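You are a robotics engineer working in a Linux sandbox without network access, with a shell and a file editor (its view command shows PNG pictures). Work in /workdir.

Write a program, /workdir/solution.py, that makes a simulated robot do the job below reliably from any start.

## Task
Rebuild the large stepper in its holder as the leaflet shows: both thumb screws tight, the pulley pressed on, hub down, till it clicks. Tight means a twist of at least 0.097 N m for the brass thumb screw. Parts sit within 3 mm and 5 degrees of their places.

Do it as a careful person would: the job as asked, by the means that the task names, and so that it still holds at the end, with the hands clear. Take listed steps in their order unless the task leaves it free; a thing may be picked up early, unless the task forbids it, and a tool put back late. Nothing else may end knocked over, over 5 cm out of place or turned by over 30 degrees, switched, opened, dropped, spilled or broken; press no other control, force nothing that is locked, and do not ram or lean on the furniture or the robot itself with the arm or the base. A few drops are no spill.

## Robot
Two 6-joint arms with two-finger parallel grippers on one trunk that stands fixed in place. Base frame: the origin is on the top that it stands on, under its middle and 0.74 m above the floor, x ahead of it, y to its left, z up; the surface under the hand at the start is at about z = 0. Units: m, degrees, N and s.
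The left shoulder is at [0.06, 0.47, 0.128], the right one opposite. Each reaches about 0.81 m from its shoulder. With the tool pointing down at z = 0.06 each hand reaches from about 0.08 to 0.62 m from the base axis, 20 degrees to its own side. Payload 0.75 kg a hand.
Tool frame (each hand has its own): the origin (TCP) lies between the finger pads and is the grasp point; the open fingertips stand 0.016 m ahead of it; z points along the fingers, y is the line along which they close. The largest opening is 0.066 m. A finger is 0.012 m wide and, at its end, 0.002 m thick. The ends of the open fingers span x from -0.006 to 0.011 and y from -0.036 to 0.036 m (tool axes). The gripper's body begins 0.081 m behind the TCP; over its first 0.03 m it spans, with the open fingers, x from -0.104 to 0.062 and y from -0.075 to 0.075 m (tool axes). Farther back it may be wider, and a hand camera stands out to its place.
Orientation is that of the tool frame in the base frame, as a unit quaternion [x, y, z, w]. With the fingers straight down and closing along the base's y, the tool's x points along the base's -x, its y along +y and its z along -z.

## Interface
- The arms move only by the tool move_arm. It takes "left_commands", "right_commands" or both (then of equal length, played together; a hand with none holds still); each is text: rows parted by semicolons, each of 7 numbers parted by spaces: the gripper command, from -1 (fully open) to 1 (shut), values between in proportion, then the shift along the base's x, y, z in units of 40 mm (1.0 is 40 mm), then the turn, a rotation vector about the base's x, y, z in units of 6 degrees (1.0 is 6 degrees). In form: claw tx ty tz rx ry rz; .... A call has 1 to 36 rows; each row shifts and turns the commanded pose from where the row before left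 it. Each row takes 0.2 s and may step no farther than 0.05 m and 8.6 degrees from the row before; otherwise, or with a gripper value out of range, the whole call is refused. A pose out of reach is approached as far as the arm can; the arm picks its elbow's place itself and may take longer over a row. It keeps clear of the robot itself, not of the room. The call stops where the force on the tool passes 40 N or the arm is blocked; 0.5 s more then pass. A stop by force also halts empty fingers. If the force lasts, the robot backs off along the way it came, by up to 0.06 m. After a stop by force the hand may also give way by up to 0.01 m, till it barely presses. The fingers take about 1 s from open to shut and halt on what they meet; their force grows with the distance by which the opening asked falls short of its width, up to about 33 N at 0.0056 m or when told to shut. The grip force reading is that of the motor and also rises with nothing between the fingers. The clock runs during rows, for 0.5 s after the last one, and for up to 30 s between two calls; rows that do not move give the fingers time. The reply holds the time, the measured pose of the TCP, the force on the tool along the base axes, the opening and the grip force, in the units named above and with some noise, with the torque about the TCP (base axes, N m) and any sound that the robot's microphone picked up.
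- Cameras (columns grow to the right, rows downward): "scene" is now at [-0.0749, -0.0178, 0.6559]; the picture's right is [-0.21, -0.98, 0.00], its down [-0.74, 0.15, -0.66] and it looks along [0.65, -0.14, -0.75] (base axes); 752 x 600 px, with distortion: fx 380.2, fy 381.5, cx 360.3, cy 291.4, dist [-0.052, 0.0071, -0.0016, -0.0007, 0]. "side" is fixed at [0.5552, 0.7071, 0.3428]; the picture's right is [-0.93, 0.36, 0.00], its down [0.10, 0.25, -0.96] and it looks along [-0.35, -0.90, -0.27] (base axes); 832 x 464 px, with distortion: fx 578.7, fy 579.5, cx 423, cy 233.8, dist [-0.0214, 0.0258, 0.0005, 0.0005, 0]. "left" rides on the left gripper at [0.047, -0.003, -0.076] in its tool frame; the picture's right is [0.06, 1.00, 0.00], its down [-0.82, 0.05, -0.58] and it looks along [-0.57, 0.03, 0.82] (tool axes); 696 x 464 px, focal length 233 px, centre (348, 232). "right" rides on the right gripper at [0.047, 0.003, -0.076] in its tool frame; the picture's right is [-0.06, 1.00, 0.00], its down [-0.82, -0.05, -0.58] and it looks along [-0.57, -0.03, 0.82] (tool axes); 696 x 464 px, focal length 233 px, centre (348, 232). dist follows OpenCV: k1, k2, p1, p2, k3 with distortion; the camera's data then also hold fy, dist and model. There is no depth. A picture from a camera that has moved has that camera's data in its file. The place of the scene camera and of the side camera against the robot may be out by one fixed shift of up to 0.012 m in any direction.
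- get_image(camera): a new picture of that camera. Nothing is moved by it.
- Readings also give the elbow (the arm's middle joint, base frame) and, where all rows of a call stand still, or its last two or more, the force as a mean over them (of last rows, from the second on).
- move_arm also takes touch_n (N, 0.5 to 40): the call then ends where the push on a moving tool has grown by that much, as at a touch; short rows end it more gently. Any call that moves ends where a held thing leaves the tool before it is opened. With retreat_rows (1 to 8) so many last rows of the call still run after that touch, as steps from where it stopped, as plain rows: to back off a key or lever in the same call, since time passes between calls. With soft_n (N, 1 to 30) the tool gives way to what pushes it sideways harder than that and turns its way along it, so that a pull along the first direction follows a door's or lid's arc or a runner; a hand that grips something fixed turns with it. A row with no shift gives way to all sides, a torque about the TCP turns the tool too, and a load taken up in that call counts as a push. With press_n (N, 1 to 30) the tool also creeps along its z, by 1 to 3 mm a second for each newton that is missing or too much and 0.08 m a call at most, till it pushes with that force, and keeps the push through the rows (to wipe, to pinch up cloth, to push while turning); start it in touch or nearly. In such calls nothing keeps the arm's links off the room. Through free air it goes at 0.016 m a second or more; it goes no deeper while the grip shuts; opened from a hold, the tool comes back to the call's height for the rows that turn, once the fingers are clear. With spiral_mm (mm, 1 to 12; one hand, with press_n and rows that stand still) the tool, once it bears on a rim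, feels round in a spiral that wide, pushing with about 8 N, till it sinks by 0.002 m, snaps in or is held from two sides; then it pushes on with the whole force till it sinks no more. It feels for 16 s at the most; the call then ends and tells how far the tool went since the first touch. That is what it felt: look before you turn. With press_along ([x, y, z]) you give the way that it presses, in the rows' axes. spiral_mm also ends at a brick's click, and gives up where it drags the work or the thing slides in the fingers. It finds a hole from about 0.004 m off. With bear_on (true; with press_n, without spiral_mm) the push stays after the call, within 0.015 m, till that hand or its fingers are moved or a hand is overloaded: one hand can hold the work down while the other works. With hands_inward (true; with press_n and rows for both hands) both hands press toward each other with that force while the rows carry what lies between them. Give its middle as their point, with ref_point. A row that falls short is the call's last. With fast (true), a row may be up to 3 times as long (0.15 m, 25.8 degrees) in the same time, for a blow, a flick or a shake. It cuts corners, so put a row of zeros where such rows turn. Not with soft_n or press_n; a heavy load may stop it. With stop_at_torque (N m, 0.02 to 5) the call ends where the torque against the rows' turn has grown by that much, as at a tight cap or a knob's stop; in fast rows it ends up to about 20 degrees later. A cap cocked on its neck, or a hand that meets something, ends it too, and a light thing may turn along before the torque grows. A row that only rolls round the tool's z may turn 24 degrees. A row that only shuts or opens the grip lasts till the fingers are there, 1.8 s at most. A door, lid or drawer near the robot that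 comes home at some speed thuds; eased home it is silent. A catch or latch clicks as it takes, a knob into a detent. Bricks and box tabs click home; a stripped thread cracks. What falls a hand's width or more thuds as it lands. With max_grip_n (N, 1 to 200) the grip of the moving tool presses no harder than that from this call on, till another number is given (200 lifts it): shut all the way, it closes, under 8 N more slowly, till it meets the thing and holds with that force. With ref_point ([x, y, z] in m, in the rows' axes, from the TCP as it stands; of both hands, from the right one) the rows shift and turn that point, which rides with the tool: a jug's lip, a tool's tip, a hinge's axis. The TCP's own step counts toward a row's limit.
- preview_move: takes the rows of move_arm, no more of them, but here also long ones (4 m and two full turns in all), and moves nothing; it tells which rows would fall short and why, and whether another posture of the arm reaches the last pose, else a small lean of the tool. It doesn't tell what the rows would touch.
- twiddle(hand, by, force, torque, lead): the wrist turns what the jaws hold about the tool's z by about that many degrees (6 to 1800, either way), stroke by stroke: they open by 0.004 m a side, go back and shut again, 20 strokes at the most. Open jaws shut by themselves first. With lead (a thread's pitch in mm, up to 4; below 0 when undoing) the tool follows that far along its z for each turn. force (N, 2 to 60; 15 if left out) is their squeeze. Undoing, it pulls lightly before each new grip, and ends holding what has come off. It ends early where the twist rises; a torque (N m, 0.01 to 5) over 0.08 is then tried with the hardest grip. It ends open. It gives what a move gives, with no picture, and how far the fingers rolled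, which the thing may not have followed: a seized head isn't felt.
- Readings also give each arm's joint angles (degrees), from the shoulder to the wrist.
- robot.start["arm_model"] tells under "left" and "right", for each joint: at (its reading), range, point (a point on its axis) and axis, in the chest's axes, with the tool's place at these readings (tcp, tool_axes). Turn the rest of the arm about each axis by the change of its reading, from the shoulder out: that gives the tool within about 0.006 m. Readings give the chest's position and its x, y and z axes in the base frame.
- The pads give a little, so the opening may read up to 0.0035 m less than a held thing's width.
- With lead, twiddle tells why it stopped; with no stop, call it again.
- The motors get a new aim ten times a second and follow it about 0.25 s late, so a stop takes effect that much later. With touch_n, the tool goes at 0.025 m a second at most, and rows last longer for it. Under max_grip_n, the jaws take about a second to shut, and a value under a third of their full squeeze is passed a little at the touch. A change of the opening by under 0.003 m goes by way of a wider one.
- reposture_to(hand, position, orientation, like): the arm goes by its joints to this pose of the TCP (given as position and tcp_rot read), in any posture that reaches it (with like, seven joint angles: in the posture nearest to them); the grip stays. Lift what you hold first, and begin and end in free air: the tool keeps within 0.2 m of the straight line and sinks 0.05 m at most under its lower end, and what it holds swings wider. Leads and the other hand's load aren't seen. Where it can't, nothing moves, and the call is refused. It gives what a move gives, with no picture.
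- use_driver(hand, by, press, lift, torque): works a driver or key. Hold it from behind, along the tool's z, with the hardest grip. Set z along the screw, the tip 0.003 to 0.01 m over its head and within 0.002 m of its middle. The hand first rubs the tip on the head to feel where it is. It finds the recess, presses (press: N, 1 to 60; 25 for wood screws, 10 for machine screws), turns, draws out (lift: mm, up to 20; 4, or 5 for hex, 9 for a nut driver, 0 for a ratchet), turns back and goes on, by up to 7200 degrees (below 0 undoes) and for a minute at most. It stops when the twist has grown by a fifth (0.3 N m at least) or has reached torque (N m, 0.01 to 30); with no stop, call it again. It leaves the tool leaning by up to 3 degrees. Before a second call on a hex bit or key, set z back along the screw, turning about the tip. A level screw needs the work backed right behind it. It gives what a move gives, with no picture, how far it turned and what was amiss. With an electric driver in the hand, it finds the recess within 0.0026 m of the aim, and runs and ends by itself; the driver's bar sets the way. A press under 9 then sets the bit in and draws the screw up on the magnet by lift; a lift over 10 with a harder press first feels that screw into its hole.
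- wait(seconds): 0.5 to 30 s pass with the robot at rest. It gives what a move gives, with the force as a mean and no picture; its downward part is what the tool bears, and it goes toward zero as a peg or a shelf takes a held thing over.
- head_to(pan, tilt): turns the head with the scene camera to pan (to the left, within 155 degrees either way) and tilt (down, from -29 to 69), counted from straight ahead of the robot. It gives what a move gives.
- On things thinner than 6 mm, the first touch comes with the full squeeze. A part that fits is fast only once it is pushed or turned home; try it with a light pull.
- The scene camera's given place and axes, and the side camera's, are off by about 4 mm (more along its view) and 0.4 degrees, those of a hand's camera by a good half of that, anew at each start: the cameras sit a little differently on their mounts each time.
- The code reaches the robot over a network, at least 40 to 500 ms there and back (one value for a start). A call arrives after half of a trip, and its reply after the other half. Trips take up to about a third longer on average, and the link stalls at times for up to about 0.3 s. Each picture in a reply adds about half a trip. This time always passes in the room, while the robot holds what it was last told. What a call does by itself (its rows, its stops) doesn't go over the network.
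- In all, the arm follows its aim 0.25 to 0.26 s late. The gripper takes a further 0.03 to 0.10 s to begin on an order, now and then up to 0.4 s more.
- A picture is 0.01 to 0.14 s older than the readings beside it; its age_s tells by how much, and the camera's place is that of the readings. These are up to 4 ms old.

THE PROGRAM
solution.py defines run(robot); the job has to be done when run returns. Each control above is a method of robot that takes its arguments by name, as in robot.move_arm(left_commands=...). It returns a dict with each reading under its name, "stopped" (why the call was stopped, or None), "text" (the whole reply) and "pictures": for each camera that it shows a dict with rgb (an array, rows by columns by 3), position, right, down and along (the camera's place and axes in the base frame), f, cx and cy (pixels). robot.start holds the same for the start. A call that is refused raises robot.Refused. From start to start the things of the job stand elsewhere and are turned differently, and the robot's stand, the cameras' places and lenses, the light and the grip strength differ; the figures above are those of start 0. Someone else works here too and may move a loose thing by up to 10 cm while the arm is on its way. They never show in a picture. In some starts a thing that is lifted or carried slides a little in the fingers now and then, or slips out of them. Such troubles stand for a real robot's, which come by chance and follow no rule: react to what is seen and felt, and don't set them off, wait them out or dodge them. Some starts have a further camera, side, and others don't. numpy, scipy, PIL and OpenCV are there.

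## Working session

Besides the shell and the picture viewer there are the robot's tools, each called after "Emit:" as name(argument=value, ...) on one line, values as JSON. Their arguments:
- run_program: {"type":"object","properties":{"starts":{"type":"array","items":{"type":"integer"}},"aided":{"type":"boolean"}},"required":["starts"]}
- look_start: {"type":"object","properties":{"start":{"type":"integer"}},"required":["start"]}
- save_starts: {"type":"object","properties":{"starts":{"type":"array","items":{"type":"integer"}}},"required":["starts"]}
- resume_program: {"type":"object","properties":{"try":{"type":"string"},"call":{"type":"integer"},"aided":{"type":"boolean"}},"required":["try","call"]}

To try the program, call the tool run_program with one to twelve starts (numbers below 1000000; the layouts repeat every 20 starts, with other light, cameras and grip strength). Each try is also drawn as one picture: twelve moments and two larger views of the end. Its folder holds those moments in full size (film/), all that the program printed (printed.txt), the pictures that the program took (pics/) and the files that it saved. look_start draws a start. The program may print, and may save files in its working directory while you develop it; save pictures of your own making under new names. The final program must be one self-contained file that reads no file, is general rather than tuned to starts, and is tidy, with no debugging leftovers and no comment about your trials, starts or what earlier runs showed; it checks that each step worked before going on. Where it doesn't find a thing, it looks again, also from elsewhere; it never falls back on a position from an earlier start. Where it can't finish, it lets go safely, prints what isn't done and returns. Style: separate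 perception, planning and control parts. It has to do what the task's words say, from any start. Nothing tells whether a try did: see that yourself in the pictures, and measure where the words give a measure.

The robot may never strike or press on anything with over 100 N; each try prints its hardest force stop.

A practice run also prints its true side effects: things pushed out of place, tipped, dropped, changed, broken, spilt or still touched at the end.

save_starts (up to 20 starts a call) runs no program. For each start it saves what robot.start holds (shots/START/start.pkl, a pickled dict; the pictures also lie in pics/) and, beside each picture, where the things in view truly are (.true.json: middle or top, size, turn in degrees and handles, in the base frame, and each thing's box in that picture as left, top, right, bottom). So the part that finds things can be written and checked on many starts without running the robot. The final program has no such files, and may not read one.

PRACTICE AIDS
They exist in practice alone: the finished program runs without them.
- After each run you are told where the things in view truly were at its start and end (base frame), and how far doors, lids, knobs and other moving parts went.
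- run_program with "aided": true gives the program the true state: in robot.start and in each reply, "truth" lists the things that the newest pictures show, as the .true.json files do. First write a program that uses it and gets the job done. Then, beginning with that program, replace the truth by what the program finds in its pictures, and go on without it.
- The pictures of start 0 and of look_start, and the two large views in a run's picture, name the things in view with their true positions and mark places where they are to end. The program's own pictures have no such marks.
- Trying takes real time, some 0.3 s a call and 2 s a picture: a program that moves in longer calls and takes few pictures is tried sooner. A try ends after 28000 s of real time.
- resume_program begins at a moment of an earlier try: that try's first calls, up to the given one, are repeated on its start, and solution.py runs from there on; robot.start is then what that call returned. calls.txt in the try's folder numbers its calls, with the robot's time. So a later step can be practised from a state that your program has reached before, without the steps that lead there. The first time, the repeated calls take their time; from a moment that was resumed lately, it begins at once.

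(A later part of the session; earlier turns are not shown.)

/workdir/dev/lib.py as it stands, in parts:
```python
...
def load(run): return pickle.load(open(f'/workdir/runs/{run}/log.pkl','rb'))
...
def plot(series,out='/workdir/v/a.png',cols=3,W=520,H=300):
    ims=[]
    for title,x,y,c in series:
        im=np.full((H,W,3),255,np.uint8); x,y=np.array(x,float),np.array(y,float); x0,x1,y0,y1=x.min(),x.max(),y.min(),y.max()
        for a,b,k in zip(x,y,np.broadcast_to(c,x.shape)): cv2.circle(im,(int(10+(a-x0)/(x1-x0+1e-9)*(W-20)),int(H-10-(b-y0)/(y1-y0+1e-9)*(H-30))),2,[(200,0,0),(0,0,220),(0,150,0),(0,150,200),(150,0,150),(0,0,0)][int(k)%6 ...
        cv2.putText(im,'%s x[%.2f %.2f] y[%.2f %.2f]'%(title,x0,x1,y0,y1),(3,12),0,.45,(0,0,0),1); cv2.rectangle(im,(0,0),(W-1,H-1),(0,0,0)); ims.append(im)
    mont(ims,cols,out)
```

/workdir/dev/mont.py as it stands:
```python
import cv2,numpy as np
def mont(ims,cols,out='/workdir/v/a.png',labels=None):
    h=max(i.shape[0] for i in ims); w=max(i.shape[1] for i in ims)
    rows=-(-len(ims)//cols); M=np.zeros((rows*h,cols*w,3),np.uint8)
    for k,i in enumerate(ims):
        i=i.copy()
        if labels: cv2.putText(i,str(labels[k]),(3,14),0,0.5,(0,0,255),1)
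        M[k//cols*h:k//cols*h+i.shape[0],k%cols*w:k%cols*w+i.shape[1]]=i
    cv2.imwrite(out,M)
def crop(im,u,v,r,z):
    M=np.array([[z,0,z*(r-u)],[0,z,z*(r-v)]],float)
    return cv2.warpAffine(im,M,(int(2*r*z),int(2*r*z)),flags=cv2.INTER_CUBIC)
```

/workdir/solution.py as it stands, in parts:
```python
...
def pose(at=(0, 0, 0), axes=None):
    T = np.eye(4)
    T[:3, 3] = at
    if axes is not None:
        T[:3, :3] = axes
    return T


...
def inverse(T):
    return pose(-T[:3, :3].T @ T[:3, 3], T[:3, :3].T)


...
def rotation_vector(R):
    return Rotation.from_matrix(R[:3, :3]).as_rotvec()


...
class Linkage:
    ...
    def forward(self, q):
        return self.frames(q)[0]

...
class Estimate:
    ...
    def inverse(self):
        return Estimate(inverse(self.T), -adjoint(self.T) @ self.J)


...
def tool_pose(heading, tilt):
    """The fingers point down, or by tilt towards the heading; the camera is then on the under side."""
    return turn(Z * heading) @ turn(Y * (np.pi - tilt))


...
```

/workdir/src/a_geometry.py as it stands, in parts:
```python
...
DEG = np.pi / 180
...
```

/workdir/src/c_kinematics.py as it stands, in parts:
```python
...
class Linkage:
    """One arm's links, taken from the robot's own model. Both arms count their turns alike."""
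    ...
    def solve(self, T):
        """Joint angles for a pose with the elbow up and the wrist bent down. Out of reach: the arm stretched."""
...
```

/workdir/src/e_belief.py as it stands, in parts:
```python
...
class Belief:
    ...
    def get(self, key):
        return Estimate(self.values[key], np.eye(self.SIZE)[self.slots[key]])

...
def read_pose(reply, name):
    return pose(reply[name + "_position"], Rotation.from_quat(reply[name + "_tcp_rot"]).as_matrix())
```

View /workdir/v/a.png

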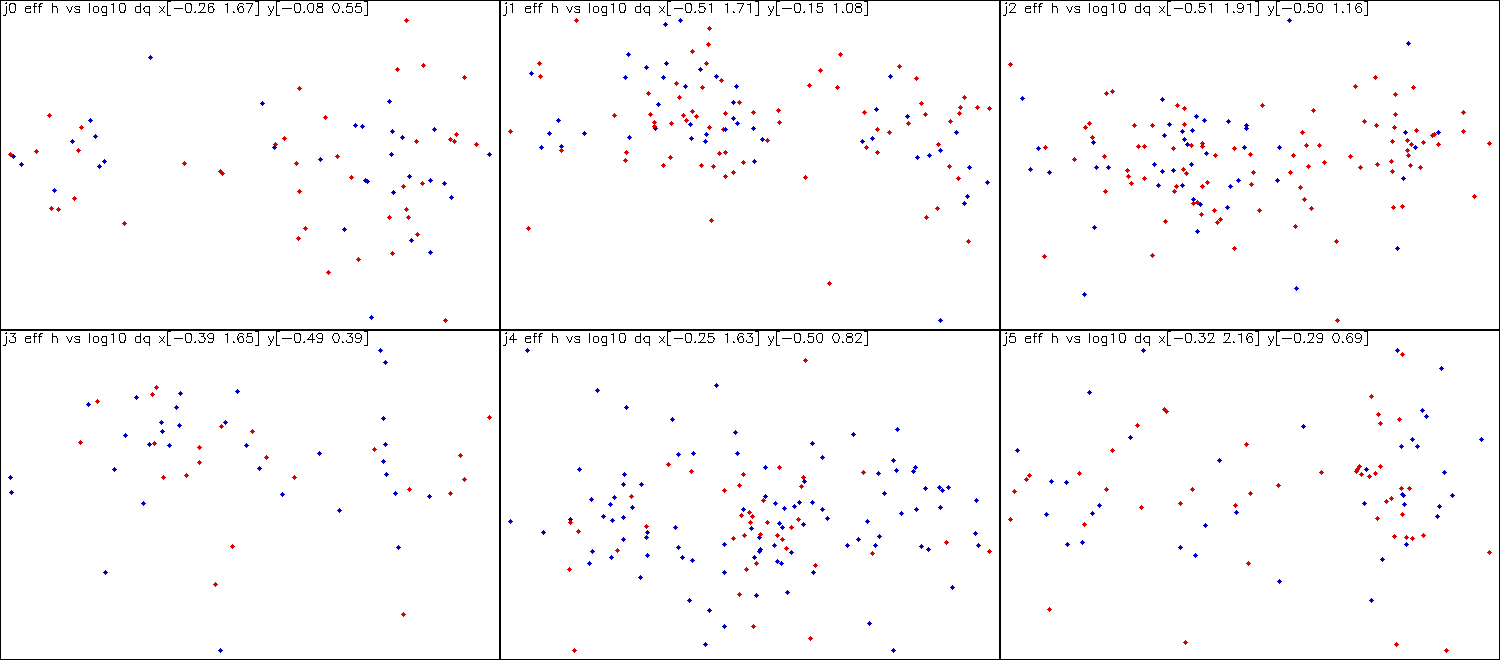

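```bash
cd /workdir && cat >> dev/lagfit2.py <<'E'
T={}
for r,e in zip(rows,res): T.setdefault((r[3],r[4]['n'],r[4]['seg']),np.full(6,np.nan))[r[2]]=e
keys=sorted(T); M=np.clip(np.array([T[k] for k in keys]),-.6,.6)
def cc(a,b): m=~np.isnan(a+b); return np.corrcoef(a[m],b[m])[0,1] if m.sum()>8 else np.nan
print(np.array([[cc(M[:,i],M[:,j]) for j in range(6)] for i in range(6)]))
for lag in (1,2,3):
    same=np.array([a[0]==b[0] and a[2]==b[2] for a,b in zip(keys,keys[lag:])])
    print('auto',lag,np.array([cc(M[:-lag][same,j],M[lag:][same,j]) for j in range(6)]))
S=[]
for j in range(6):
    m=jj==j; S.append((f'j{j} res vs q',np.array([r[4]['q'][j]/DEG for r in rows])[m],res[m].clip(-.7,.7),np.array([r[3] for r in rows])[m]))
plot(S,cols=3,W=500,H=330)
E
python3 dev/lagfit2.py | tail -10
```

```text
mad [0.09 0.18 0.21 0.13 0.21 0.17] rms [0.12 0.2  0.26 0.17 0.24 0.2 ]
[[ 1.    0.08  0.13 -0.31 -0.02  0.5 ]
 [ 0.08  1.   -0.43 -0.2   0.2   0.08]
 [ 0.13 -0.43  1.   -0.04 -0.75 -0.04]
 [-0.31 -0.2  -0.04  1.    0.09 -0.61]
 [-0.02  0.2  -0.75  0.09  1.    0.12]
 [ 0.5   0.08 -0.04 -0.61  0.12  1.  ]]
auto 1 [ 0.41 -0.09  0.   -0.29  0.15 -0.05]
auto 2 [-0.14 -0.2  -0.23  0.12 -0.22 -0.21]
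auto 3 [-0.18  0.   -0.04 -0.24 -0.03 -0.16]
```

```bash
cd /workdir && cat > dev/jit.py <<'E'
from lib import *
for run,h,n0,n1 in (('006_start14','right',6,86),('006_start14','left',92,175),('006_start14','left',240,300),('006_start8','left',92,240),('006_start1','right',6,130)):
    L,D=load(run); k=Linkage(L[0]['arm_model'][h],np.array([0,0,.128]))
    E=[e for e in L[n0:n1] if h+'_position' in e]
    q=np.array([k.solve(read_pose(e,h)) for e in E]); p=np.array([e[h+'_position'] for e in E])*1e3
    print(run,h,len(E),'q',(q[0]/DEG).round(),'diff std/1.41',np.diff(q,axis=0).std(0)/DEG/1.41,np.diff(p,axis=0).std(0)/1.41)
print((q[:,4]-q[0,4])/DEG); print((q[:,3]-q[0,3])/DEG); print([e['kw'].get('left_commands','').count(';')+1 for e in E])
print(k.upper,k.fore,k.hand,k.crank/DEG)
E
python3 dev/jit.py
```

```text
006_start14 right 41 q [32. -7. 94.  0. 93.  2.] diff std/1.41 [0.01 0.01 0.01 0.01 0.01 0.01] [0.02 0.05 0.04]
006_start14 left 42 q [-33.  -9.  95.  -0.  92.  -2.] diff std/1.41 [0.01 0.02 0.02 0.02 0.03 0.02] [0.03 0.04 0.03]
006_start14 left 30 q [-31.  -8.  94.  -2.  93.  -0.] diff std/1.41 [0.01 0.02 0.02 0.02 0.02 0.01] [0.05 0.05 0.02]
006_start8 left 74 q [-31.  -8.  93.  -2.  94.  -2.] diff std/1.41 [0.01 0.01 0.02 0.01 0.02 0.01] [0.05 0.04 0.04]
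006_start1 right 63 q [32. -8. 94.  1. 94.  2.] diff std/1.41 [0.01 0.02 0.02 0.01 0.02 0.01] [0.05 0.05 0.04]
[ 0.   -0.02 -0.05 -0.05 -0.03 -0.03 -0.03 -0.03 -0.01 -0.09 -0.09 -0.07 -0.07 -0.07 -0.06 -0.07 -0.05 -0.05 -0.06 -0.04 -0.13 -0.11 -0.11 -0.09 -0.09 -0.09 -0.09 -0.06 -0.06 -0.04 -0.04 -0.04 -0.04 -0.04 -0.04 -0.02
 -0.02 -0.02 -0.13 -0.13 -0.13 -0.11 -0.11 -0.11 -0.11 -0.11 -0.11 -0.11 -0.11 -0.1  -0.1  -0.1  -0.1  -0.1  -0.1  -0.1  -0.1  -0.1  -0.1  -0.1  -0.1  -0.1  -0.1 ]
[ 0.   -0.   -0.   -0.   -0.    0.    0.    0.    0.   -0.03 -0.03 -0.03 -0.03 -0.03 -0.03 -0.03 -0.03 -0.03 -0.03 -0.03 -0.07 -0.07 -0.07 -0.07 -0.07 -0.07 -0.07 -0.07 -0.07 -0.07 -0.07 -0.07 -0.07 -0.07 -0.07 -0.07
 -0.07 -0.07 -0.1  -0.1  -0.1  -0.1  -0.1  -0.1  -0.1  -0.1  -0.1  -0.1  -0.1  -0.1  -0.1  -0.1  -0.1  -0.1  -0.1  -0.1  -0.1  -0.1  -0.1  -0.1  -0.1  -0.1  -0.1 ]
[13, 10, 13, 10, 2, 7, 2, 1, 7, 31, 3, 2, 2, 2, 2, 7, 6, 2, 1, 7, 27, 11, 2, 8, 2, 1, 7, 21, 6, 2, 2, 2, 2, 6, 3, 2, 1, 8, 13, 4, 2, 10, 2, 2, 2, 1, 7, 13, 6, 2, 2, 2, 6, 2, 2, 2, 2, 2, 7, 7, 2, 2, 7]
0.30586670299331375 0.2999426278473935 0.1997340481740657 11.231523016404111
```

```bash
cd /workdir && cd dev && python3 ramp2.py | head -8; cd ..; grep -n move_arm runs/004_start13/calls.txt | sed -n 20,24p | cut -c1-200; python3 - <<'E'
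import pickle
L=pickle.load(open('/workdir/runs/004_start13/log.pkl','rb'))
R=[e for e in L if isinstance(e['tag'],tuple)]
for e in R[64:80]: print(e['tag'],e['kw'],e['left_position'])
E
```

```text
j 0 7 7 9 10 10 10 10 8 5 1 -2 -5 -5 -5 -3 2 | 2 2 2 2 2 2 2 2 3 3 3 3 3 3 3 3 | 3 3 3 3 3 3 3 3 3 3 3 3 3 3 4 4 | 4 4 4 4 4 4 4 4 4 4 4 4 4 4 4 4 | 4 4 4 4 4 4 4 4 4 4 4 4 4 4 4 4 | 4 4 4 4 4 4 4 4 4 4 4 4 4 4 4 4
j 1 6 6 6 6 5 5 5 4 4 4 4 4 3 3 3 3 | 3 3 3 8 8 8 8 8 2 1 -3 -7 -8 -8 -8 -5 | -5 -5 -4 -4 -4 -4 -4 -4 -3 -3 -3 -3 -3 -3 -3 -3 | -3 -3 -3 -3 -3 -3 -3 -3 -3 -3 -3 -3 -3 -3 -3 -3 | -3 -3 -3 -3 -3 -2 -2 -2 -2 -2 -2 -2 -2 -2 -2 -2 | -2 -2 -2 -2 -2 -2 -2 -2 -2 -2 -2 -2 -2 -2 -2 -2
j 2 4 4 5 5 5 5 6 6 5 5 5 5 6 6 6 7 | 9 9 9 9 8 8 7 7 7 7 7 7 6 7 6 6 | 6 11 20 24 24 19 12 8 2 -3 -6 -12 -10 -9 -2 3 | 3 4 4 4 4 4 4 4 5 6 6 6 6 5 5 5 | 5 5 5 5 5 4 4 4 4 4 4 4 4 8 9 8 | 8 8 8 7 7 7 7 7 7 7 7 6 6 6 6 6
j 3 -6 -7 -7 -4 -6 -6 -6 -6 -6 -6 -7 -7 -7 -7 -7 -7 | -7 -6 -6 -5 -5 -5 -5 -5 -6 -6 -6 -7 -7 -6 -5 -5 | -6 -6 -6 -5 -5 -5 -5 -5 -5 -5 -7 -4 -4 -4 -6 -6 | -2 3 7 12 13 5 1 -6 -7 -14 -19 -26 -24 -20 -15 -5 | -5 -5 -5 -5 -5 -7 -7 -7 -7 -7 -7 -4 -4 -5 -6 -7 | -7 -5 -5 -5 -5 -5 -6 -4 -7 -6 -4 -7 -4 -6 -5 -5
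j 4 -2 -3 -2 -2 -2 -3 -2 0 -2 0 -3 -3 -3 -2 -3 -3 | -5 -4 -4 -2 -1 0 -2 1 -2 0 1 0 -3 -1 -3 1 | -1 2 -3 -3 0 -1 1 0 2 2 1 2 -4 -3 -2 -2 | -2 -2 0 0 -1 0 -1 -1 -2 -4 2 -1 -1 -1 -1 0 | 1 7 12 17 17 12 8 1 -3 -7 -11 -19 -17 -17 -11 -2 | -3 1 0 -1 -2 -2 -2 -1 -1 1 -1 -1 -1 -1 1 0
j 5 7 7 7 4 4 4 4 4 3 3 4 4 4 5 6 6 | 6 6 6 5 5 5 5 5 5 5 5 5 5 5 5 5 | 5 5 5 5 5 5 5 5 5 5 6 6 6 6 6 6 | 6 6 6 6 6 6 6 6 6 4 4 4 4 4 4 4 | 4 4 4 4 4 4 4 4 4 4 4 4 4 4 4 4 | 6 12 16 23 23 20 14 4 4 -1 -9 -11 -14 -5 -4 -2
pos-fk [0.23 0.21 0.32]
[ 46.89  -2.83 -75.36 -28.09 -26.53  83.64] [0.29 0.24 0.24 0.15 0.1  0.17] [ 46.9   -2.65 -75.47 -28.06 -26.47  83.68] [0.27 0.21 0.22 0.07 0.12 0.06]
37:37 80.7 s move_arm
39:39 82.3 s move_arm
40:40 83.3 s move_arm
42:42 84.8 s move_arm
43:43 85.9 s move_arm
('ramp', 4, 1) {'left_commands': '-1.000 -0.022474 0.037335 0.000190 0.071397 0.042977 -0.000000'} [0.3075, 0.0606, 0.1093]
('ramp', 4, 2) {'left_commands': '-1.000 -0.022472 0.037332 0.000570 0.071397 0.042977 0.000000'} [0.3065, 0.0623, 0.1093]
('ramp', 4, 3) {'left_commands': '-1.000 -0.022469 0.037327 0.000951 0.071397 0.042977 -0.000000'} [0.3056, 0.0642, 0.1093]
('ramp', 4, 4) {'left_commands': '-1.000 -0.022463 0.037318 0.001331 0.071397 0.042977 0.000000'} [0.3048, 0.0653, 0.1092]
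('ramp', 4, 3) {'left_commands': '-1.000 0.022463 -0.037318 -0.001331 -0.071397 -0.042977 -0.000000'} [0.3047, 0.0653, 0.1093]
('ramp', 4, 2) {'left_commands': '-1.000 0.022469 -0.037327 -0.000951 -0.071397 -0.042977 0.000000'} [0.3051, 0.0632, 0.1097]
('ramp', 4, 1) {'left_commands': '-1.000 0.022472 -0.037332 -0.000570 -0.071397 -0.042977 -0.000000'} [0.306, 0.0619, 0.11]
('ramp', 4, 0) {'left_commands': '-1.000 0.022474 -0.037335 -0.000190 -0.071397 -0.042977 0.000000'} [0.3073, 0.0598, 0.1096]
('ramp', 4, -1) {'left_commands': '-1.000 0.022474 -0.037335 0.000190 -0.071397 -0.042977 0.000000'} [0.3081, 0.0589, 0.1098]
('ramp', 4, -2) {'left_commands': '-1.000 0.022472 -0.037332 0.000570 -0.071397 -0.042977 -0.000000'} [0.3088, 0.0576, 0.1097]
('ramp', 4, -3) {'left_commands': '-1.000 0.022469 -0.037327 0.000951 -0.071397 -0.042977 -0.000000'} [0.3095, 0.0563, 0.1096]
('ramp', 4, -4) {'left_commands': '-1.000 0.022463 -0.037318 0.001331 -0.071397 -0.042977 0.000000'} [0.312, 0.0544, 0.1098]
('ramp', 4, -3) {'left_commands': '-1.000 -0.022463 0.037318 -0.001331 0.071397 0.042977 -0.000000'} [0.3117, 0.0551, 0.1095]
('ramp', 4, -2) {'left_commands': '-1.000 -0.022469 0.037327 -0.000951 0.071397 0.042977 0.000000'} [0.3102, 0.0565, 0.1074]
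('ramp', 4, -1) {'left_commands': '-1.000 -0.022472 0.037332 -0.000570 0.071397 0.042977 0.000000'} [0.3087, 0.0582, 0.1074]
('ramp', 4, 0) {'left_commands': '-1.000 -0.022474 0.037335 -0.000190 0.071397 0.042977 -0.000000'} [0.307, 0.0607, 0.1075]
```

```bash
cd /workdir && cat > /tmp/exp.py <<'E'

np.set_printoptions(precision=2,suppress=True,linewidth=200)
def run(robot):
    k=Linkage(robot.start['arm_model']['left'],np.array([0,0,.128]))
    T=pose((.31,.06,.15))@tool_pose(-58*DEG,0); q0=k.solve(T)
    ang=lambda r: np.array(r['left_joint angles'])[[0,1,3,4,5,6]]*[-1,1,1,-1,1,-1]
    robot.move_arm(right_commands='-1 0 -1 0 0 0 0;'*4+'-1 0 0 0 0 0 0')
    r=robot.reposture_to(hand='left',position=list(T[:3,3]),orientation=list(Rotation.from_matrix(T[:3,:3]).as_quat()))
    print(r['t'],r['text'][:200].replace('\n',' | '),'lag',q0/DEG-ang(r))
    def series(name,rows,n=10,**kw):
        out=[]
        for i in range(n):
            s=1 if i%2==0 else -1
            r=robot.move_arm(left_commands=';'.join('-1 '+' '.join('%.6f'%(s*v) for v in row) for row in rows),**kw); out.append(np.r_[q0/DEG-ang(r),np.array(r['left_position'])*1e3-T[:3,3]*1e3])
        out=np.array(out); print(name,'mean',out.mean(0),'\n   pitch',out[:,4],'roll',out[:,3],'\n   std',np.diff(out,axis=0).std(0)/1.41)
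    series('zero',[[0]*6],6)
    series('tiny shift',[[0,0,1e-4,0,0,0]])
    series('0.2mm shift',[[0,0,.005,0,0,0]])
    series('tiny turn',[[0,0,0,0,0,1e-3]])
    series('1deg roll',[[0,0,0,0,0,.16]])
    series('there and back',[[0,0,.02,0,0,0],[0,0,-.02,0,0,0],[0]*6])
    series('there, back, tiny',[[0,0,.02,0,0,0],[0,0,-.02,0,0,0],[0,0,1e-4,0,0,0]])
    series('long',[[0,0,.02,0,0,0],[0,0,-.02,0,0,0]]*5)
    for dz in (.03,-.03,.03,-.03):
        r=robot.move_arm(left_commands=';'.join(['-1 0 0 %f 0 0 0'%(dz/.04/5)]*5+['-1 0 0 0 0 0 0'])); print(dz,r['left_position'])
    print(robot.preview_move(left_commands='-1 0 0 0 0 0 0')['text'])
E
cat src/a_*.py src/b_*.py src/c_*.py src/d_*.py src/e_*.py src/f_*.py src/g_*.py /tmp/exp.py > solution.py
```

```text
(no output)
```

Emit:
run_program(starts=[14])

```text
start 14: the program ran to its end; ended at 94 s after 83 calls; force stops 1, the hardest at 46 N; side effects: none; picture: runs/007_start14/film.png
truly, at the start (base frame, m): motor holder middle [0.34, 0.045, 0.009], turned -94.0 degrees; rear end cap middle [0.225, 0.244, 0.018], turned -113.0 degrees; wound stator middle [0.376, 0.176, 0.029], turned -173.0 degrees; toothed rotor middle [0.369, -0.063, 0.052], turned -51.0 degrees; front end cap middle [0.141, 0.011, 0.01], turned -3.0 degrees; brass thumb screw middle [0.366, -0.18, 0.049], turned -85.0 degrees; brass thumb screw middle [0.306, -0.185, 0.049], turned -85.0 degrees; blue belt pulley middle [0.271, -0.219, 0.018], turned 132.0 degrees; large stepper parts board middle [0.318, 0.24, 0.005], turned -95.0 degrees; large stepper leaflet middle [0.577, 0.057, 0.133], turned -88.0 degrees; large stepper parts board middle [0.297, -0.134, 0.022], turned -85.0 degrees
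truly, at the end (base frame, m): motor holder middle [0.34, 0.045, 0.009], turned -94.0 degrees; rear end cap middle [0.225, 0.244, 0.018], turned -113.0 degrees; wound stator middle [0.376, 0.176, 0.029], turned -173.0 degrees; toothed rotor middle [0.369, -0.063, 0.052], turned -51.0 degrees; front end cap middle [0.141, 0.011, 0.01], turned -3.0 degrees; brass thumb screw middle [0.366, -0.18, 0.049], turned -85.0 degrees; brass thumb screw middle [0.306, -0.185, 0.049], turned -85.0 degrees; blue belt pulley middle [0.271, -0.219, 0.018], turned 132.0 degrees; large stepper parts board middle [0.318, 0.24, 0.005], turned -95.0 degrees; large stepper parts board middle [0.297, -0.134, 0.022], turned -85.0 degrees; large stepper leaflet middle [0.577, 0.057, 0.133], turned -88.0 degrees
3.1 t: 3.1 | left_position: [0.3103, 0.0613, 0.1462] | left_tcp_rot: [0.48, 0.877, 0.002, -0.004] | left_contact_force: [0.1, -0.5, 3.1] | left_wrist_torque: [0.05, 0.04, 0.04] | left_opening: 0.0661 | left_grasp_for lag [-0.13 -0.18 -0.29  0.1  -0.02  0.37]
zero mean [-0.13 -0.28 -0.39  0.1   0.08  0.37  0.15  1.4  -4.42] 
   pitch [0.08 0.08 0.08 0.08 0.08 0.08] roll [0.1 0.1 0.1 0.1 0.1 0.1] 
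   std [0.   0.   0.   0.   0.   0.   0.03 0.03 0.03]
tiny shift mean [-0.13 -0.33 -0.52  0.02  0.08  0.27 -0.1   1.84 -5.43] 
   pitch [0.08 0.08 0.08 0.08 0.08 0.08 0.08 0.08 0.08 0.08] roll [0.1 0.1 0.  0.  0.  0.  0.  0.  0.  0. ] 
   std [0.   0.02 0.02 0.02 0.   0.   0.05 0.03 0.03]
0.2mm shift mean [-0.13 -0.41 -0.59  0.    0.15  0.27 -0.38  1.85 -6.59] 
   pitch [0.08 0.08 0.08 0.18 0.18 0.18 0.18 0.18 0.18 0.18] roll [0. 0. 0. 0. 0. 0. 0. 0. 0. 0.] 
   std [0.   0.02 0.   0.   0.02 0.   0.05 0.07 0.03]
tiny turn mean [-0.03 -0.48 -0.65  0.    0.18  0.27 -0.4   1.76 -7.61] 
   pitch [0.18 0.18 0.18 0.18 0.18 0.18 0.18 0.18 0.18 0.18] roll [0. 0. 0. 0. 0. 0. 0. 0. 0. 0.] 
   std [0.   0.   0.02 0.   0.   0.   0.06 0.07 0.03]
1deg roll mean [-0.03 -0.68 -0.61  0.   -0.23  0.49 -1.1   2.69 -8.83] 
   pitch [-0.32 -0.22 -0.22 -0.22 -0.22 -0.22 -0.22 -0.22 -0.22 -0.22] roll [0. 0. 0. 0. 0. 0. 0. 0. 0. 0.] 
   std [0.   0.   0.02 0.   0.02 0.14 0.09 0.12 0.04]
there and back mean [-0.03 -0.76 -0.47  0.   -0.1   0.09 -0.64  1.79 -8.84] 
   pitch [-0.22 -0.12 -0.32 -0.12 -0.12 -0.02 -0.02 -0.02 -0.02 -0.02] roll [0. 0. 0. 0. 0. 0. 0. 0. 0. 0.] 
   std [0.   0.02 0.03 0.   0.07 0.02 0.13 0.16 0.07]
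there, back, tiny mean [-0.03 -0.78 -0.49  0.   -0.1  -0.03 -0.79  1.83 -9.3 ] 
   pitch [-0.02 -0.02 -0.12 -0.12 -0.12 -0.12 -0.12 -0.12 -0.12 -0.12] roll [0. 0. 0. 0. 0. 0. 0. 0. 0. 0.] 
   std [0.   0.   0.   0.   0.02 0.   0.05 0.1  0.04]
long mean [-0.03 -0.88 -0.45  0.   -0.08 -0.03 -0.78  1.59 -9.71] 
   pitch [-0.12 -0.12 -0.12 -0.12 -0.12 -0.02 -0.02 -0.12 -0.12  0.08] roll [0. 0. 0. 0. 0. 0. 0. 0. 0. 0.] 
   std [0.   0.   0.03 0.   0.06 0.   0.09 0.17 0.05]
0.03 [0.3089, 0.0622, 0.1653]
-0.03 [0.3097, 0.0611, 0.1408]
0.03 [0.3086, 0.0626, 0.1653]
-0.03 [0.31, 0.0605, 0.1421]
every row is in reach
```

```bash
cd /workdir && cat > /tmp/exp.py <<'E'

np.set_printoptions(precision=2,suppress=True,linewidth=250)
def run(robot):
    k=Linkage(robot.start['arm_model']['left'],np.array([0,0,.128]))
    T=pose((.31,.06,.17))@tool_pose(-58*DEG,0); q=k.solve(T)
    ang=lambda r: np.array(r['left_joint angles'])[[0,1,3,4,5,6]]*[-1,1,1,-1,1,-1]
    robot.move_arm(right_commands='-1 1 -.7 0 0 0 0;'*2+'-1 0 0 0 0 0 0')
    r=robot.reposture_to(hand='left',position=list(T[:3,3]),orientation=list(Rotation.from_matrix(T[:3,:3]).as_quat()))
    robot.wait(seconds=30); r=robot.wait(seconds=30); print('lag',q/DEG-ang(r))
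    def series(name,j,steps,n):
        out=[]
        for i in range(n):
            rows=[]
            for s in steps:
                A=k.forward(q); q[j]+=s*DEG; B=k.forward(q); rows.append(np.r_[(B-A)[:3,3]/.04,rotation_vector(B@inverse(A))/(6*DEG)])
            r=robot.move_arm(left_commands=';'.join('-1 '+' '.join('%.6f'%v for v in row) for row in rows))
            B=k.forward(q); out.append(np.r_[(np.array(r['left_position'])-B[:3,3])@B[:3,:3]*1e3,q/DEG-ang(r)])
        out=np.array(out); print(name,'\n  x',out[:,0].round(1),'\n  y',out[:,1].round(1),'\n  lag',out[:,3+j].round(1))
    series('pitch .06',4,[.06],30)
    series('pitch .15',4,[.15],14)
    series('pitch -.5',4,[-.5],14)
    series('pitch .5 +tiny',4,[.5,.01,.01,.01],14)
    series('pitch 5x-.1',4,[-.1]*5,14)
    series('pitch 1.5',4,[1.5],6)
    series('roll .06',3,[.06],24)
    series('roll -.5',3,[-.5],10)
E
cat src/a_*.py src/b_*.py src/c_*.py src/d_*.py src/e_*.py src/f_*.py src/g_*.py /tmp/exp.py > solution.py
```

```text
(no output)
```

Emit:
run_program(starts=[14])

```text
start 14: the program ran to its end; ended at 180 s after 130 calls; force stops 0; side effects: none; picture: runs/008_start14/film.png
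truly, at the start (base frame, m): motor holder middle [0.34, 0.045, 0.009], turned -94.0 degrees; rear end cap middle [0.225, 0.244, 0.018], turned -113.0 degrees; wound stator middle [0.376, 0.176, 0.029], turned -173.0 degrees; toothed rotor middle [0.369, -0.063, 0.052], turned -51.0 degrees; front end cap middle [0.141, 0.011, 0.01], turned -3.0 degrees; brass thumb screw middle [0.366, -0.18, 0.049], turned -85.0 degrees; brass thumb screw middle [0.306, -0.185, 0.049], turned -85.0 degrees; blue belt pulley middle [0.271, -0.219, 0.018], turned 132.0 degrees; large stepper parts board middle [0.318, 0.24, 0.005], turned -95.0 degrees; large stepper leaflet middle [0.577, 0.057, 0.133], turned -88.0 degrees; large stepper parts board middle [0.297, -0.134, 0.022], turned -85.0 degrees
truly, at the end (base frame, m): motor holder middle [0.34, 0.045, 0.009], turned -94.0 degrees; rear end cap middle [0.225, 0.244, 0.018], turned -113.0 degrees; wound stator middle [0.376, 0.176, 0.029], turned -173.0 degrees; toothed rotor middle [0.369, -0.063, 0.052], turned -51.0 degrees; front end cap middle [0.141, 0.011, 0.01], turned -3.0 degrees; brass thumb screw middle [0.366, -0.18, 0.049], turned -85.0 degrees; brass thumb screw middle [0.306, -0.185, 0.049], turned -85.0 degrees; blue belt pulley middle [0.271, -0.219, 0.018], turned 132.0 degrees; large stepper parts board middle [0.318, 0.24, 0.005], turned -95.0 degrees; large stepper parts board middle [0.297, -0.134, 0.022], turned -85.0 degrees; large stepper leaflet middle [0.577, 0.057, 0.133], turned -88.0 degrees
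lag [-0.13 -0.91 -0.36  0.2  -0.23  0.07]
pitch .06 
  x [ 0.6  0.4  0.3  0.7  0.5  0.4  1.5  1.2  1.   0.3  0.2  0.1 -0.1  1.2  0.9  0.7  0.4  0.4  0.3  0.   1.2  0.9  0.7  0.5  1.9  1.7  1.4  1.2  1.1  1. ] 
  y [0.2 0.2 0.2 0.3 0.3 0.3 1.3 1.3 1.3 1.2 1.2 1.1 1.1 0.4 0.4 0.4 0.4 0.7 0.7 1.  1.5 1.4 1.4 1.4 0.8 0.8 0.8 0.8 0.8 0.6] 
  lag [-0.1 -0.   0.   0.1  0.2  0.2 -0.1 -0.1  0.   0.2  0.2  0.3  0.3  0.   0.1  0.1  0.3  0.3  0.4  0.6  0.1  0.2  0.2  0.3 -0.   0.   0.1  0.1  0.2  0.5]
pitch .15 
  x [ 0.6  0.1  2.6  2.1  1.4  0.9  0.4 -0.2  2.2  1.6  0.5 -0.1 -0.6  1.6] 
  y [0.6 0.6 0.6 0.6 0.6 0.5 0.6 0.6 0.8 0.8 0.8 0.7 1.  0.9] 
  lag [ 0.7  0.8 -0.1  0.1  0.2  0.4  0.5  0.7 -0.3 -0.1  0.1  0.3  0.5 -0. ]
pitch -.5 
  x [1.9 1.4 1.3 0.9 2.2 1.  1.1 1.5 1.7 1.2 3.1 2.6 1.8 1.5] 
  y [0.5 0.5 0.8 0.6 1.  0.7 0.3 1.1 0.5 0.5 0.6 0.4 0.6 0.3] 
  lag [-0.   0.1  0.2  0.2 -0.5 -0.2 -0.1 -0.2 -0.1  0.2 -0.3 -0.1  0.1  0.3]
pitch .5 +tiny 
  x [ 2.1  2.8  0.7  0.9  0.7  1.1  1.6  1.3 -0.5 -0.2 -0.1  0.2  0.4  0.1] 
  y [ 0.3  0.4  0.3  0.1  0.   0.2  0.1 -0.1 -0.1  0.1 -0.2 -0.2 -0.1 -0.1] 
  lag [ 0.1 -0.4  0.4  0.3  0.3  0.  -0.1 -0.3  0.2  0.1 -0.  -0.2 -0.3 -0.5]
pitch 5x-.1 
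  x [ 1.1  1.   0.5 -1.   0.7 -0.2  0.6 -0.2 -0.9 -0.7  0.5  0.8 -0.4 -1.4] 
  y [-0.7 -0.2 -0.3 -0.2 -0.2 -0.1 -0.6 -0.4 -0.5 -0.3 -0.3  0.2 -0.5 -0.4] 
  lag [-0.7 -0.8 -0.4 -0.2 -0.8 -0.5 -0.7 -0.5 -0.2 -0.3 -0.6 -0.7 -0.3 -0. ]
pitch 1.5 
  x [-0.7 -0.8 -1.5 -1.7 -2.8 -3.5] 
  y [-0.4 -0.  -0.  -0.2 -0.2 -0.3] 
  lag [-0.1 -0.2 -0.1 -0.1  0.1  0.2]
roll .06 
  x [-2.1 -2.1 -2.1 -2.1 -2.1 -1.8 -1.9 -2.  -1.9 -1.9 -1.9 -1.9 -1.9 -1.9 -2.  -2.  -2.  -2.1 -2.  -2.4 -2.7 -2.7 -1.7 -1.7] 
  y [-0.3 -0.5 -0.8 -0.9 -0.7 -0.8 -1.1 -1.2  0.7  0.5  0.3  0.1 -0.1 -0.3 -0.4 -0.5 -0.8 -0.9 -1.1 -0.3 -0.1 -0.3  0.3  0.2] 
  lag [0.5 0.5 0.6 0.6 0.7 0.8 0.8 0.9 0.3 0.4 0.5 0.5 0.6 0.5 0.6 0.7 0.7 0.8 0.8 0.7 0.7 0.7 0.6 0.6]
roll -.5 
  x [-3.4 -3.1 -3.2 -3.2 -3.1 -3.2 -3.3 -2.4 -2.5 -2.4] 
  y [1.3 2.3 2.1 1.8 1.6 2.8 1.9 1.5 1.9 1.8] 
  lag [ 0.3  0.   0.1  0.1  0.2 -0.1  0.2  0.3  0.3  0.3]
```

```bash
cd /workdir && cat > dev/quant.py <<'E'
from lib import *
import re
st=pickle.load(open('shots/14/start.pkl','rb')); k=Linkage(st['arm_model']['left'],np.array([0,0,.128]))
txt=open('runs/008_start14/printed.txt').read(); arr=[np.array([float(v) for v in m.split()]) for m in re.findall(r'\[([^\]]*)\]',txt)][1:]
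T=pose((.31,.06,.17))@tool_pose(-58*DEG,0); q=k.solve(T); Q=[]
for j,s,n in ((4,.06,30),(4,.15,14),(4,-.5,14),(4,.53,14),(4,-.5,14),(4,1.5,6),(3,.06,24),(3,-.5,10)):
    for i in range(n): q[j]+=s*DEG; Q.append(q.copy())
x,y,lag=(np.concatenate(arr[i::3]) for i in range(3))
for i in list(range(44))+list(range(92,116)):
    B=k.forward(Q[i]); print(i,(B[:3,3]*1e3).round(2),(Rotation.from_matrix(B[:3,:3]).as_quat()*1e3).round(1),'x %.1f y %.1f pitch %.2f'%(x[i],y[i],Q[i][4 if i<92 else 3]/DEG-lag[i]),'jump %.1f %.1f'%(x[i]-x[i-1]+(.21 if i<30 else .52 if i<92 else 0),y[i]-y[i-1]+(.2 if i>91 else 0)))
E
python3 dev/quant.py
```

```text
0 [309.89  60.18 170.  ] [484.8 874.6   0.3  -0.5] x 0.6 y 0.2 pitch 89.13 jump 3.2 -1.6
1 [309.78  60.36 170.  ] [484.8 874.6   0.5  -0.9] x 0.4 y 0.2 pitch 89.09 jump 0.0 0.0
2 [309.67  60.54 170.  ] [484.8 874.6   0.8  -1.4] x 0.3 y 0.2 pitch 89.15 jump 0.1 0.0
3 [309.56  60.71 170.  ] [484.8 874.6   1.   -1.8] x 0.7 y 0.3 pitch 89.11 jump 0.6 0.1
4 [309.46  60.89 170.  ] [484.8 874.6   1.3  -2.3] x 0.5 y 0.3 pitch 89.07 jump 0.0 0.0
5 [309.35  61.07 170.  ] [484.8 874.6   1.6  -2.7] x 0.4 y 0.3 pitch 89.13 jump 0.1 0.0
6 [309.24  61.25 170.01] [484.8 874.6   1.8  -3.2] x 1.5 y 1.3 pitch 89.49 jump 1.3 1.0
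7 [309.13  61.43 170.01] [484.8 874.6   2.1  -3.6] x 1.2 y 1.3 pitch 89.55 jump -0.1 0.0
8 [309.02  61.61 170.01] [484.8 874.6   2.3  -4.1] x 1.0 y 1.3 pitch 89.51 jump 0.0 0.0
9 [308.91  61.79 170.01] [484.8 874.6   2.6  -4.6] x 0.3 y 1.2 pitch 89.37 jump -0.5 -0.1
10 [308.8   61.96 170.01] [484.8 874.6   2.8  -5. ] x 0.2 y 1.2 pitch 89.43 jump 0.1 0.0
11 [308.69  62.14 170.02] [484.8 874.6   3.1  -5.5] x 0.1 y 1.1 pitch 89.39 jump 0.1 -0.1
12 [308.58  62.32 170.02] [484.8 874.6   3.4  -5.9] x -0.1 y 1.1 pitch 89.45 jump 0.0 0.0
13 [308.48  62.5  170.02] [484.8 874.6   3.6  -6.4] x 1.2 y 0.4 pitch 89.81 jump 1.5 -0.7
14 [308.37  62.68 170.02] [484.8 874.6   3.9  -6.8] x 0.9 y 0.4 pitch 89.77 jump -0.1 0.0
15 [308.26  62.86 170.03] [484.8 874.6   4.1  -7.3] x 0.7 y 0.4 pitch 89.83 jump 0.0 0.0
16 [308.15  63.04 170.03] [484.8 874.6   4.4  -7.7] x 0.4 y 0.4 pitch 89.69 jump -0.1 0.0
17 [308.04  63.21 170.04] [484.8 874.6   4.7  -8.2] x 0.4 y 0.7 pitch 89.75 jump 0.2 0.3
18 [307.93  63.39 170.04] [484.8 874.6   4.9  -8.6] x 0.3 y 0.7 pitch 89.71 jump 0.1 0.0
19 [307.82  63.57 170.04] [484.8 874.6   5.2  -9.1] x 0.0 y 1.0 pitch 89.57 jump -0.1 0.3
20 [307.71  63.75 170.05] [484.8 874.6   5.4  -9.6] x 1.2 y 1.5 pitch 90.13 jump 1.4 0.5
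21 [307.6   63.93 170.05] [484.8 874.6   5.7 -10. ] x 0.9 y 1.4 pitch 90.09 jump -0.1 -0.1
22 [307.5   64.11 170.06] [484.8 874.6   6.  -10.5] x 0.7 y 1.4 pitch 90.15 jump 0.0 0.0
23 [307.39  64.29 170.06] [484.8 874.6   6.2 -10.9] x 0.5 y 1.4 pitch 90.11 jump 0.0 0.0
24 [307.28  64.46 170.07] [484.8 874.5   6.5 -11.4] x 1.9 y 0.8 pitch 90.47 jump 1.6 -0.6
25 [307.17  64.64 170.07] [484.8 874.5   6.7 -11.8] x 1.7 y 0.8 pitch 90.53 jump 0.0 0.0
26 [307.06  64.82 170.08] [484.8 874.5   7.  -12.3] x 1.4 y 0.8 pitch 90.49 jump -0.1 0.0
27 [306.95  65.   170.09] [484.8 874.5   7.2 -12.7] x 1.2 y 0.8 pitch 90.55 jump 0.0 0.0
28 [306.84  65.18 170.09] [484.8 874.5   7.5 -13.2] x 1.1 y 0.8 pitch 90.51 jump 0.1 0.0
29 [306.73  65.36 170.1 ] [484.7 874.5   7.8 -13.7] x 1.0 y 0.6 pitch 90.27 jump 0.1 -0.2
30 [306.46  65.8  170.12] [484.7 874.5   8.4 -14.8] x 0.6 y 0.6 pitch 90.22 jump 0.1 0.0
31 [306.19  66.25 170.13] [484.7 874.5   9.1 -15.9] x 0.1 y 0.6 pitch 90.27 jump 0.0 0.0
32 [305.92  66.7  170.15] [484.7 874.5   9.7 -17.1] x 2.6 y 0.6 pitch 91.32 jump 3.0 0.0
33 [305.65  67.14 170.18] [484.7 874.4  10.4 -18.2] x 2.1 y 0.6 pitch 91.27 jump 0.0 0.0
34 [305.37  67.59 170.2 ] [484.7 874.4  11.  -19.3] x 1.4 y 0.6 pitch 91.32 jump -0.2 0.0
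35 [305.1   68.03 170.22] [484.7 874.4  11.6 -20.5] x 0.9 y 0.5 pitch 91.27 jump 0.0 -0.1
36 [304.83  68.48 170.25] [484.7 874.3  12.3 -21.6] x 0.4 y 0.6 pitch 91.32 jump 0.0 0.1
37 [304.56  68.93 170.27] [484.6 874.3  12.9 -22.8] x -0.2 y 0.6 pitch 91.27 jump -0.1 0.0
38 [304.29  69.37 170.3 ] [484.6 874.3  13.6 -23.9] x 2.2 y 0.8 pitch 92.42 jump 2.9 0.2
39 [304.01  69.82 170.33] [484.6 874.3  14.2 -25. ] x 1.6 y 0.8 pitch 92.37 jump -0.1 0.0
40 [303.74  70.26 170.36] [484.6 874.2  14.9 -26.2] x 0.5 y 0.8 pitch 92.32 jump -0.6 0.0
41 [303.47  70.71 170.39] [484.6 874.2  15.5 -27.3] x -0.1 y 0.7 pitch 92.27 jump -0.1 -0.1
42 [303.2   71.15 170.43] [484.6 874.2  16.2 -28.4] x -0.6 y 1.0 pitch 92.22 jump 0.0 0.3
43 [302.93  71.6  170.46] [484.5 874.1  16.8 -29.6] x 1.6 y 0.9 pitch 92.87 jump 2.7 -0.1
92 [298.73  78.88 171.21] [484.1 873.3  27.7 -47.7] x -2.1 y -0.3 pitch -0.44 jump 1.4 0.2
93 [298.91  78.99 171.21] [484.  873.3  28.2 -47.4] x -2.1 y -0.5 pitch -0.38 jump 0.0 0.0
94 [299.09  79.1  171.21] [484.  873.3  28.6 -47.1] x -2.1 y -0.8 pitch -0.42 jump 0.0 -0.1
95 [299.26  79.21 171.22] [484.  873.3  29.1 -46.9] x -2.1 y -0.9 pitch -0.36 jump 0.0 0.1
96 [299.44  79.32 171.22] [484.  873.3  29.5 -46.6] x -2.1 y -0.7 pitch -0.40 jump 0.0 0.4
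97 [299.62  79.42 171.22] [484.  873.3  30.  -46.4] x -1.8 y -0.8 pitch -0.44 jump 0.3 0.1
98 [299.8   79.53 171.22] [484.  873.3  30.4 -46.1] x -1.9 y -1.1 pitch -0.38 jump -0.1 -0.1
99 [299.98  79.64 171.22] [483.9 873.4  30.9 -45.8] x -2.0 y -1.2 pitch -0.42 jump -0.1 0.1
100 [300.15  79.75 171.22] [483.9 873.4  31.3 -45.6] x -1.9 y 0.7 pitch 0.24 jump 0.1 2.1
101 [300.33  79.86 171.22] [483.9 873.4  31.8 -45.3] x -1.9 y 0.5 pitch 0.20 jump 0.0 0.0
102 [300.51  79.97 171.23] [483.9 873.4  32.3 -45.1] x -1.9 y 0.3 pitch 0.16 jump 0.0 0.0
103 [300.69  80.07 171.23] [483.9 873.4  32.7 -44.8] x -1.9 y 0.1 pitch 0.22 jump 0.0 0.0
104 [300.86  80.18 171.23] [483.8 873.4  33.2 -44.6] x -1.9 y -0.1 pitch 0.18 jump 0.0 0.0
105 [301.04  80.29 171.24] [483.8 873.4  33.6 -44.3] x -1.9 y -0.3 pitch 0.34 jump 0.0 0.0
106 [301.22  80.4  171.24] [483.8 873.4  34.1 -44. ] x -2.0 y -0.4 pitch 0.30 jump -0.1 0.1
107 [301.4   80.51 171.24] [483.8 873.4  34.5 -43.8] x -2.0 y -0.5 pitch 0.26 jump 0.0 0.1
108 [301.58  80.62 171.25] [483.8 873.4  35.  -43.5] x -2.0 y -0.8 pitch 0.32 jump 0.0 -0.1
109 [301.75  80.72 171.25] [483.7 873.4  35.4 -43.3] x -2.1 y -0.9 pitch 0.28 jump -0.1 0.1
110 [301.93  80.83 171.25] [483.7 873.4  35.9 -43. ] x -2.0 y -1.1 pitch 0.34 jump 0.1 -0.0
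111 [302.11  80.94 171.26] [483.7 873.4  36.3 -42.7] x -2.4 y -0.3 pitch 0.50 jump -0.4 1.0
112 [302.29  81.05 171.26] [483.7 873.4  36.8 -42.5] x -2.7 y -0.1 pitch 0.56 jump -0.3 0.4
113 [302.47  81.16 171.27] [483.7 873.4  37.3 -42.2] x -2.7 y -0.3 pitch 0.62 jump 0.0 0.0
114 [302.64  81.27 171.27] [483.6 873.4  37.7 -42. ] x -1.7 y 0.3 pitch 0.78 jump 1.0 0.8
115 [302.82  81.37 171.28] [483.6 873.4  38.2 -41.7] x -1.7 y 0.2 pitch 0.84 jump 0.0 0.1
```

```bash
cd /workdir && python3 - <<'E'
s=open('/tmp/exp.py').read()
s=s[:s.index("    series('pitch .06'")]+"""    series('same',4,[-2,0,2],10)
    series('pitch .06 big',4,[-2,0,2.06],30)
    series('pitch .06 big slow',4,[-2,0]+[.206]*10,16)
    series('roll .06 big',3,[-2,0,2.06],20)
    series('base .03 big',0,[-2,0,0,2.03,0],20)
"""
open('/tmp/exp.py','w').write(s)
E
cat src/a_*.py src/b_*.py src/c_*.py src/d_*.py src/e_*.py src/f_*.py src/g_*.py /tmp/exp.py > solution.py
```

```text
(no output)
```

Emit:
run_program(starts=[14])

```text
start 14: the program ran to its end; ended at 214 s after 100 calls; force stops 0; side effects: none; picture: runs/009_start14/film.png
truly, at the start (base frame, m): motor holder middle [0.34, 0.045, 0.009], turned -94.0 degrees; rear end cap middle [0.225, 0.244, 0.018], turned -113.0 degrees; wound stator middle [0.376, 0.176, 0.029], turned -173.0 degrees; toothed rotor middle [0.369, -0.063, 0.052], turned -51.0 degrees; front end cap middle [0.141, 0.011, 0.01], turned -3.0 degrees; brass thumb screw middle [0.366, -0.18, 0.049], turned -85.0 degrees; brass thumb screw middle [0.306, -0.185, 0.049], turned -85.0 degrees; blue belt pulley middle [0.271, -0.219, 0.018], turned 132.0 degrees; large stepper parts board middle [0.318, 0.24, 0.005], turned -95.0 degrees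; large stepper leaflet middle [0.577, 0.057, 0.133], turned -88.0 degrees; large stepper parts board middle [0.297, -0.134, 0.022], turned -85.0 degrees
truly, at the end (base frame, m): motor holder middle [0.34, 0.045, 0.009], turned -94.0 degrees; rear end cap middle [0.225, 0.244, 0.018], turned -113.0 degrees; wound stator middle [0.376, 0.176, 0.029], turned -173.0 degrees; toothed rotor middle [0.369, -0.063, 0.052], turned -51.0 degrees; front end cap middle [0.141, 0.011, 0.01], turned -3.0 degrees; brass thumb screw middle [0.366, -0.18, 0.049], turned -85.0 degrees; brass thumb screw middle [0.306, -0.185, 0.049], turned -85.0 degrees; blue belt pulley middle [0.271, -0.219, 0.018], turned 132.0 degrees; large stepper parts board middle [0.318, 0.24, 0.005], turned -95.0 degrees; large stepper parts board middle [0.297, -0.134, 0.022], turned -85.0 degrees; large stepper leaflet middle [0.577, 0.057, 0.133], turned -88.0 degrees
lag [ 0.07 -0.81 -0.56 -0.1   0.07  0.17]
same 
  x [ 0.7  1.   1.2  1.9  1.   0.6  0.2  0.1 -0.8  1.1] 
  y [-0.3 -0.2  0.7 -0.1 -0.4 -0.4 -0.5 -0.4  0.1  0.1] 
  lag [ 0.3  0.2  0.1 -0.2  0.2 -0.1 -0.   0.1  0.4  0.1]
pitch .06 big 
  x [ 0.   0.1 -0.8  1.5  0.7 -0.5  0.   0.7  0.1 -0.1 -0.3 -0.6 -0.6 -0.1 -1.4 -0.9 -0.4  0.5 -0.9 -0.7 -0.6 -1.2 -1.2  0.2 -0.3 -1.7 -2.7 -2.8 -1.8 -1.8] 
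  y [-0.2 -0.1 -0.1 -0.2 -0.2 -0.1  0.1 -0.  -0.  -0.  -0.  -0.1  0.4 -0.4 -0.1 -0.2 -0.2 -0.1  0.6 -0.2 -0.3 -0.2 -0.2 -0.3 -0.3 -0.3 -0.2 -0.2 -0.4 -0.4] 
  lag [ 0.2  0.3  0.3 -0.3 -0.   0.2 -0.  -0.3 -0.1 -0.1 -0.2 -0.  -0.1  0.   0.4  0.3  0.1 -0.3  0.2  0.1  0.   0.2  0.1 -0.5 -0.6 -0.3  0.1  0.  -0.2 -0.2]
pitch .06 big slow 
  x [-2.  -2.2 -0.4 -0.9 -1.2 -1.  -2.2 -0.9 -2.  -2.3 -2.  -2.  -1.  -1.2 -2.3 -2.4] 
  y [-0.4 -0.5 -0.6 -0.8 -0.7 -1.1 -1.7 -1.9 -2.1 -2.8 -2.9 -3.6 -3.8 -3.9 -4.7 -4.8] 
  lag [-0.1 -0.  -0.6 -0.4 -0.3 -0.5 -0.2 -0.6 -0.5 -0.3 -0.4 -0.4 -0.8 -0.8 -0.5 -0.5]
roll .06 big 
  x [-0.5 -1.1 -0.1 -0.2 -1.1 -1.4 -2.3 -2.  -1.8 -2.3 -0.6 -0.7 -1.1 -2.3 -1.5 -1.6 -1.3 -1.1 -2.  -2.3] 
  y [-5.9 -6.  -6.4 -6.1 -5.9 -6.5 -5.3 -5.5 -5.3 -6.9 -6.3 -6.  -5.9 -6.4 -6.7 -6.4 -6.6 -6.6 -6.7 -7.2] 
  lag [0.4 0.4 0.5 0.4 0.3 0.5 0.1 0.2 0.1 0.5 0.5 0.3 0.2 0.3 0.4 0.4 0.4 0.4 0.4 0.5]
base .03 big 
  x [-2.3 -2.5 -1.3 -1.9 -2.2 -2.2 -1.4 -2.4 -0.9 -0.9 -1.3 -1.7 -2.8 -2.9 -2.4 -2.2 -2.5 -1.5 -1.4 -0.4] 
  y [-7.3 -7.1 -7.9 -8.  -6.7 -7.3 -7.2 -7.7 -8.8 -8.5 -8.  -8.7 -8.7 -8.5 -5.5 -7.4 -7.1 -7.  -7.7 -6.4] 
  lag [0.8 0.6 0.9 0.9 0.7 0.8 0.8 0.9 0.9 1.  0.9 0.9 1.  0.9 0.6 0.9 0.7 0.7 0.7 0.7]
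```

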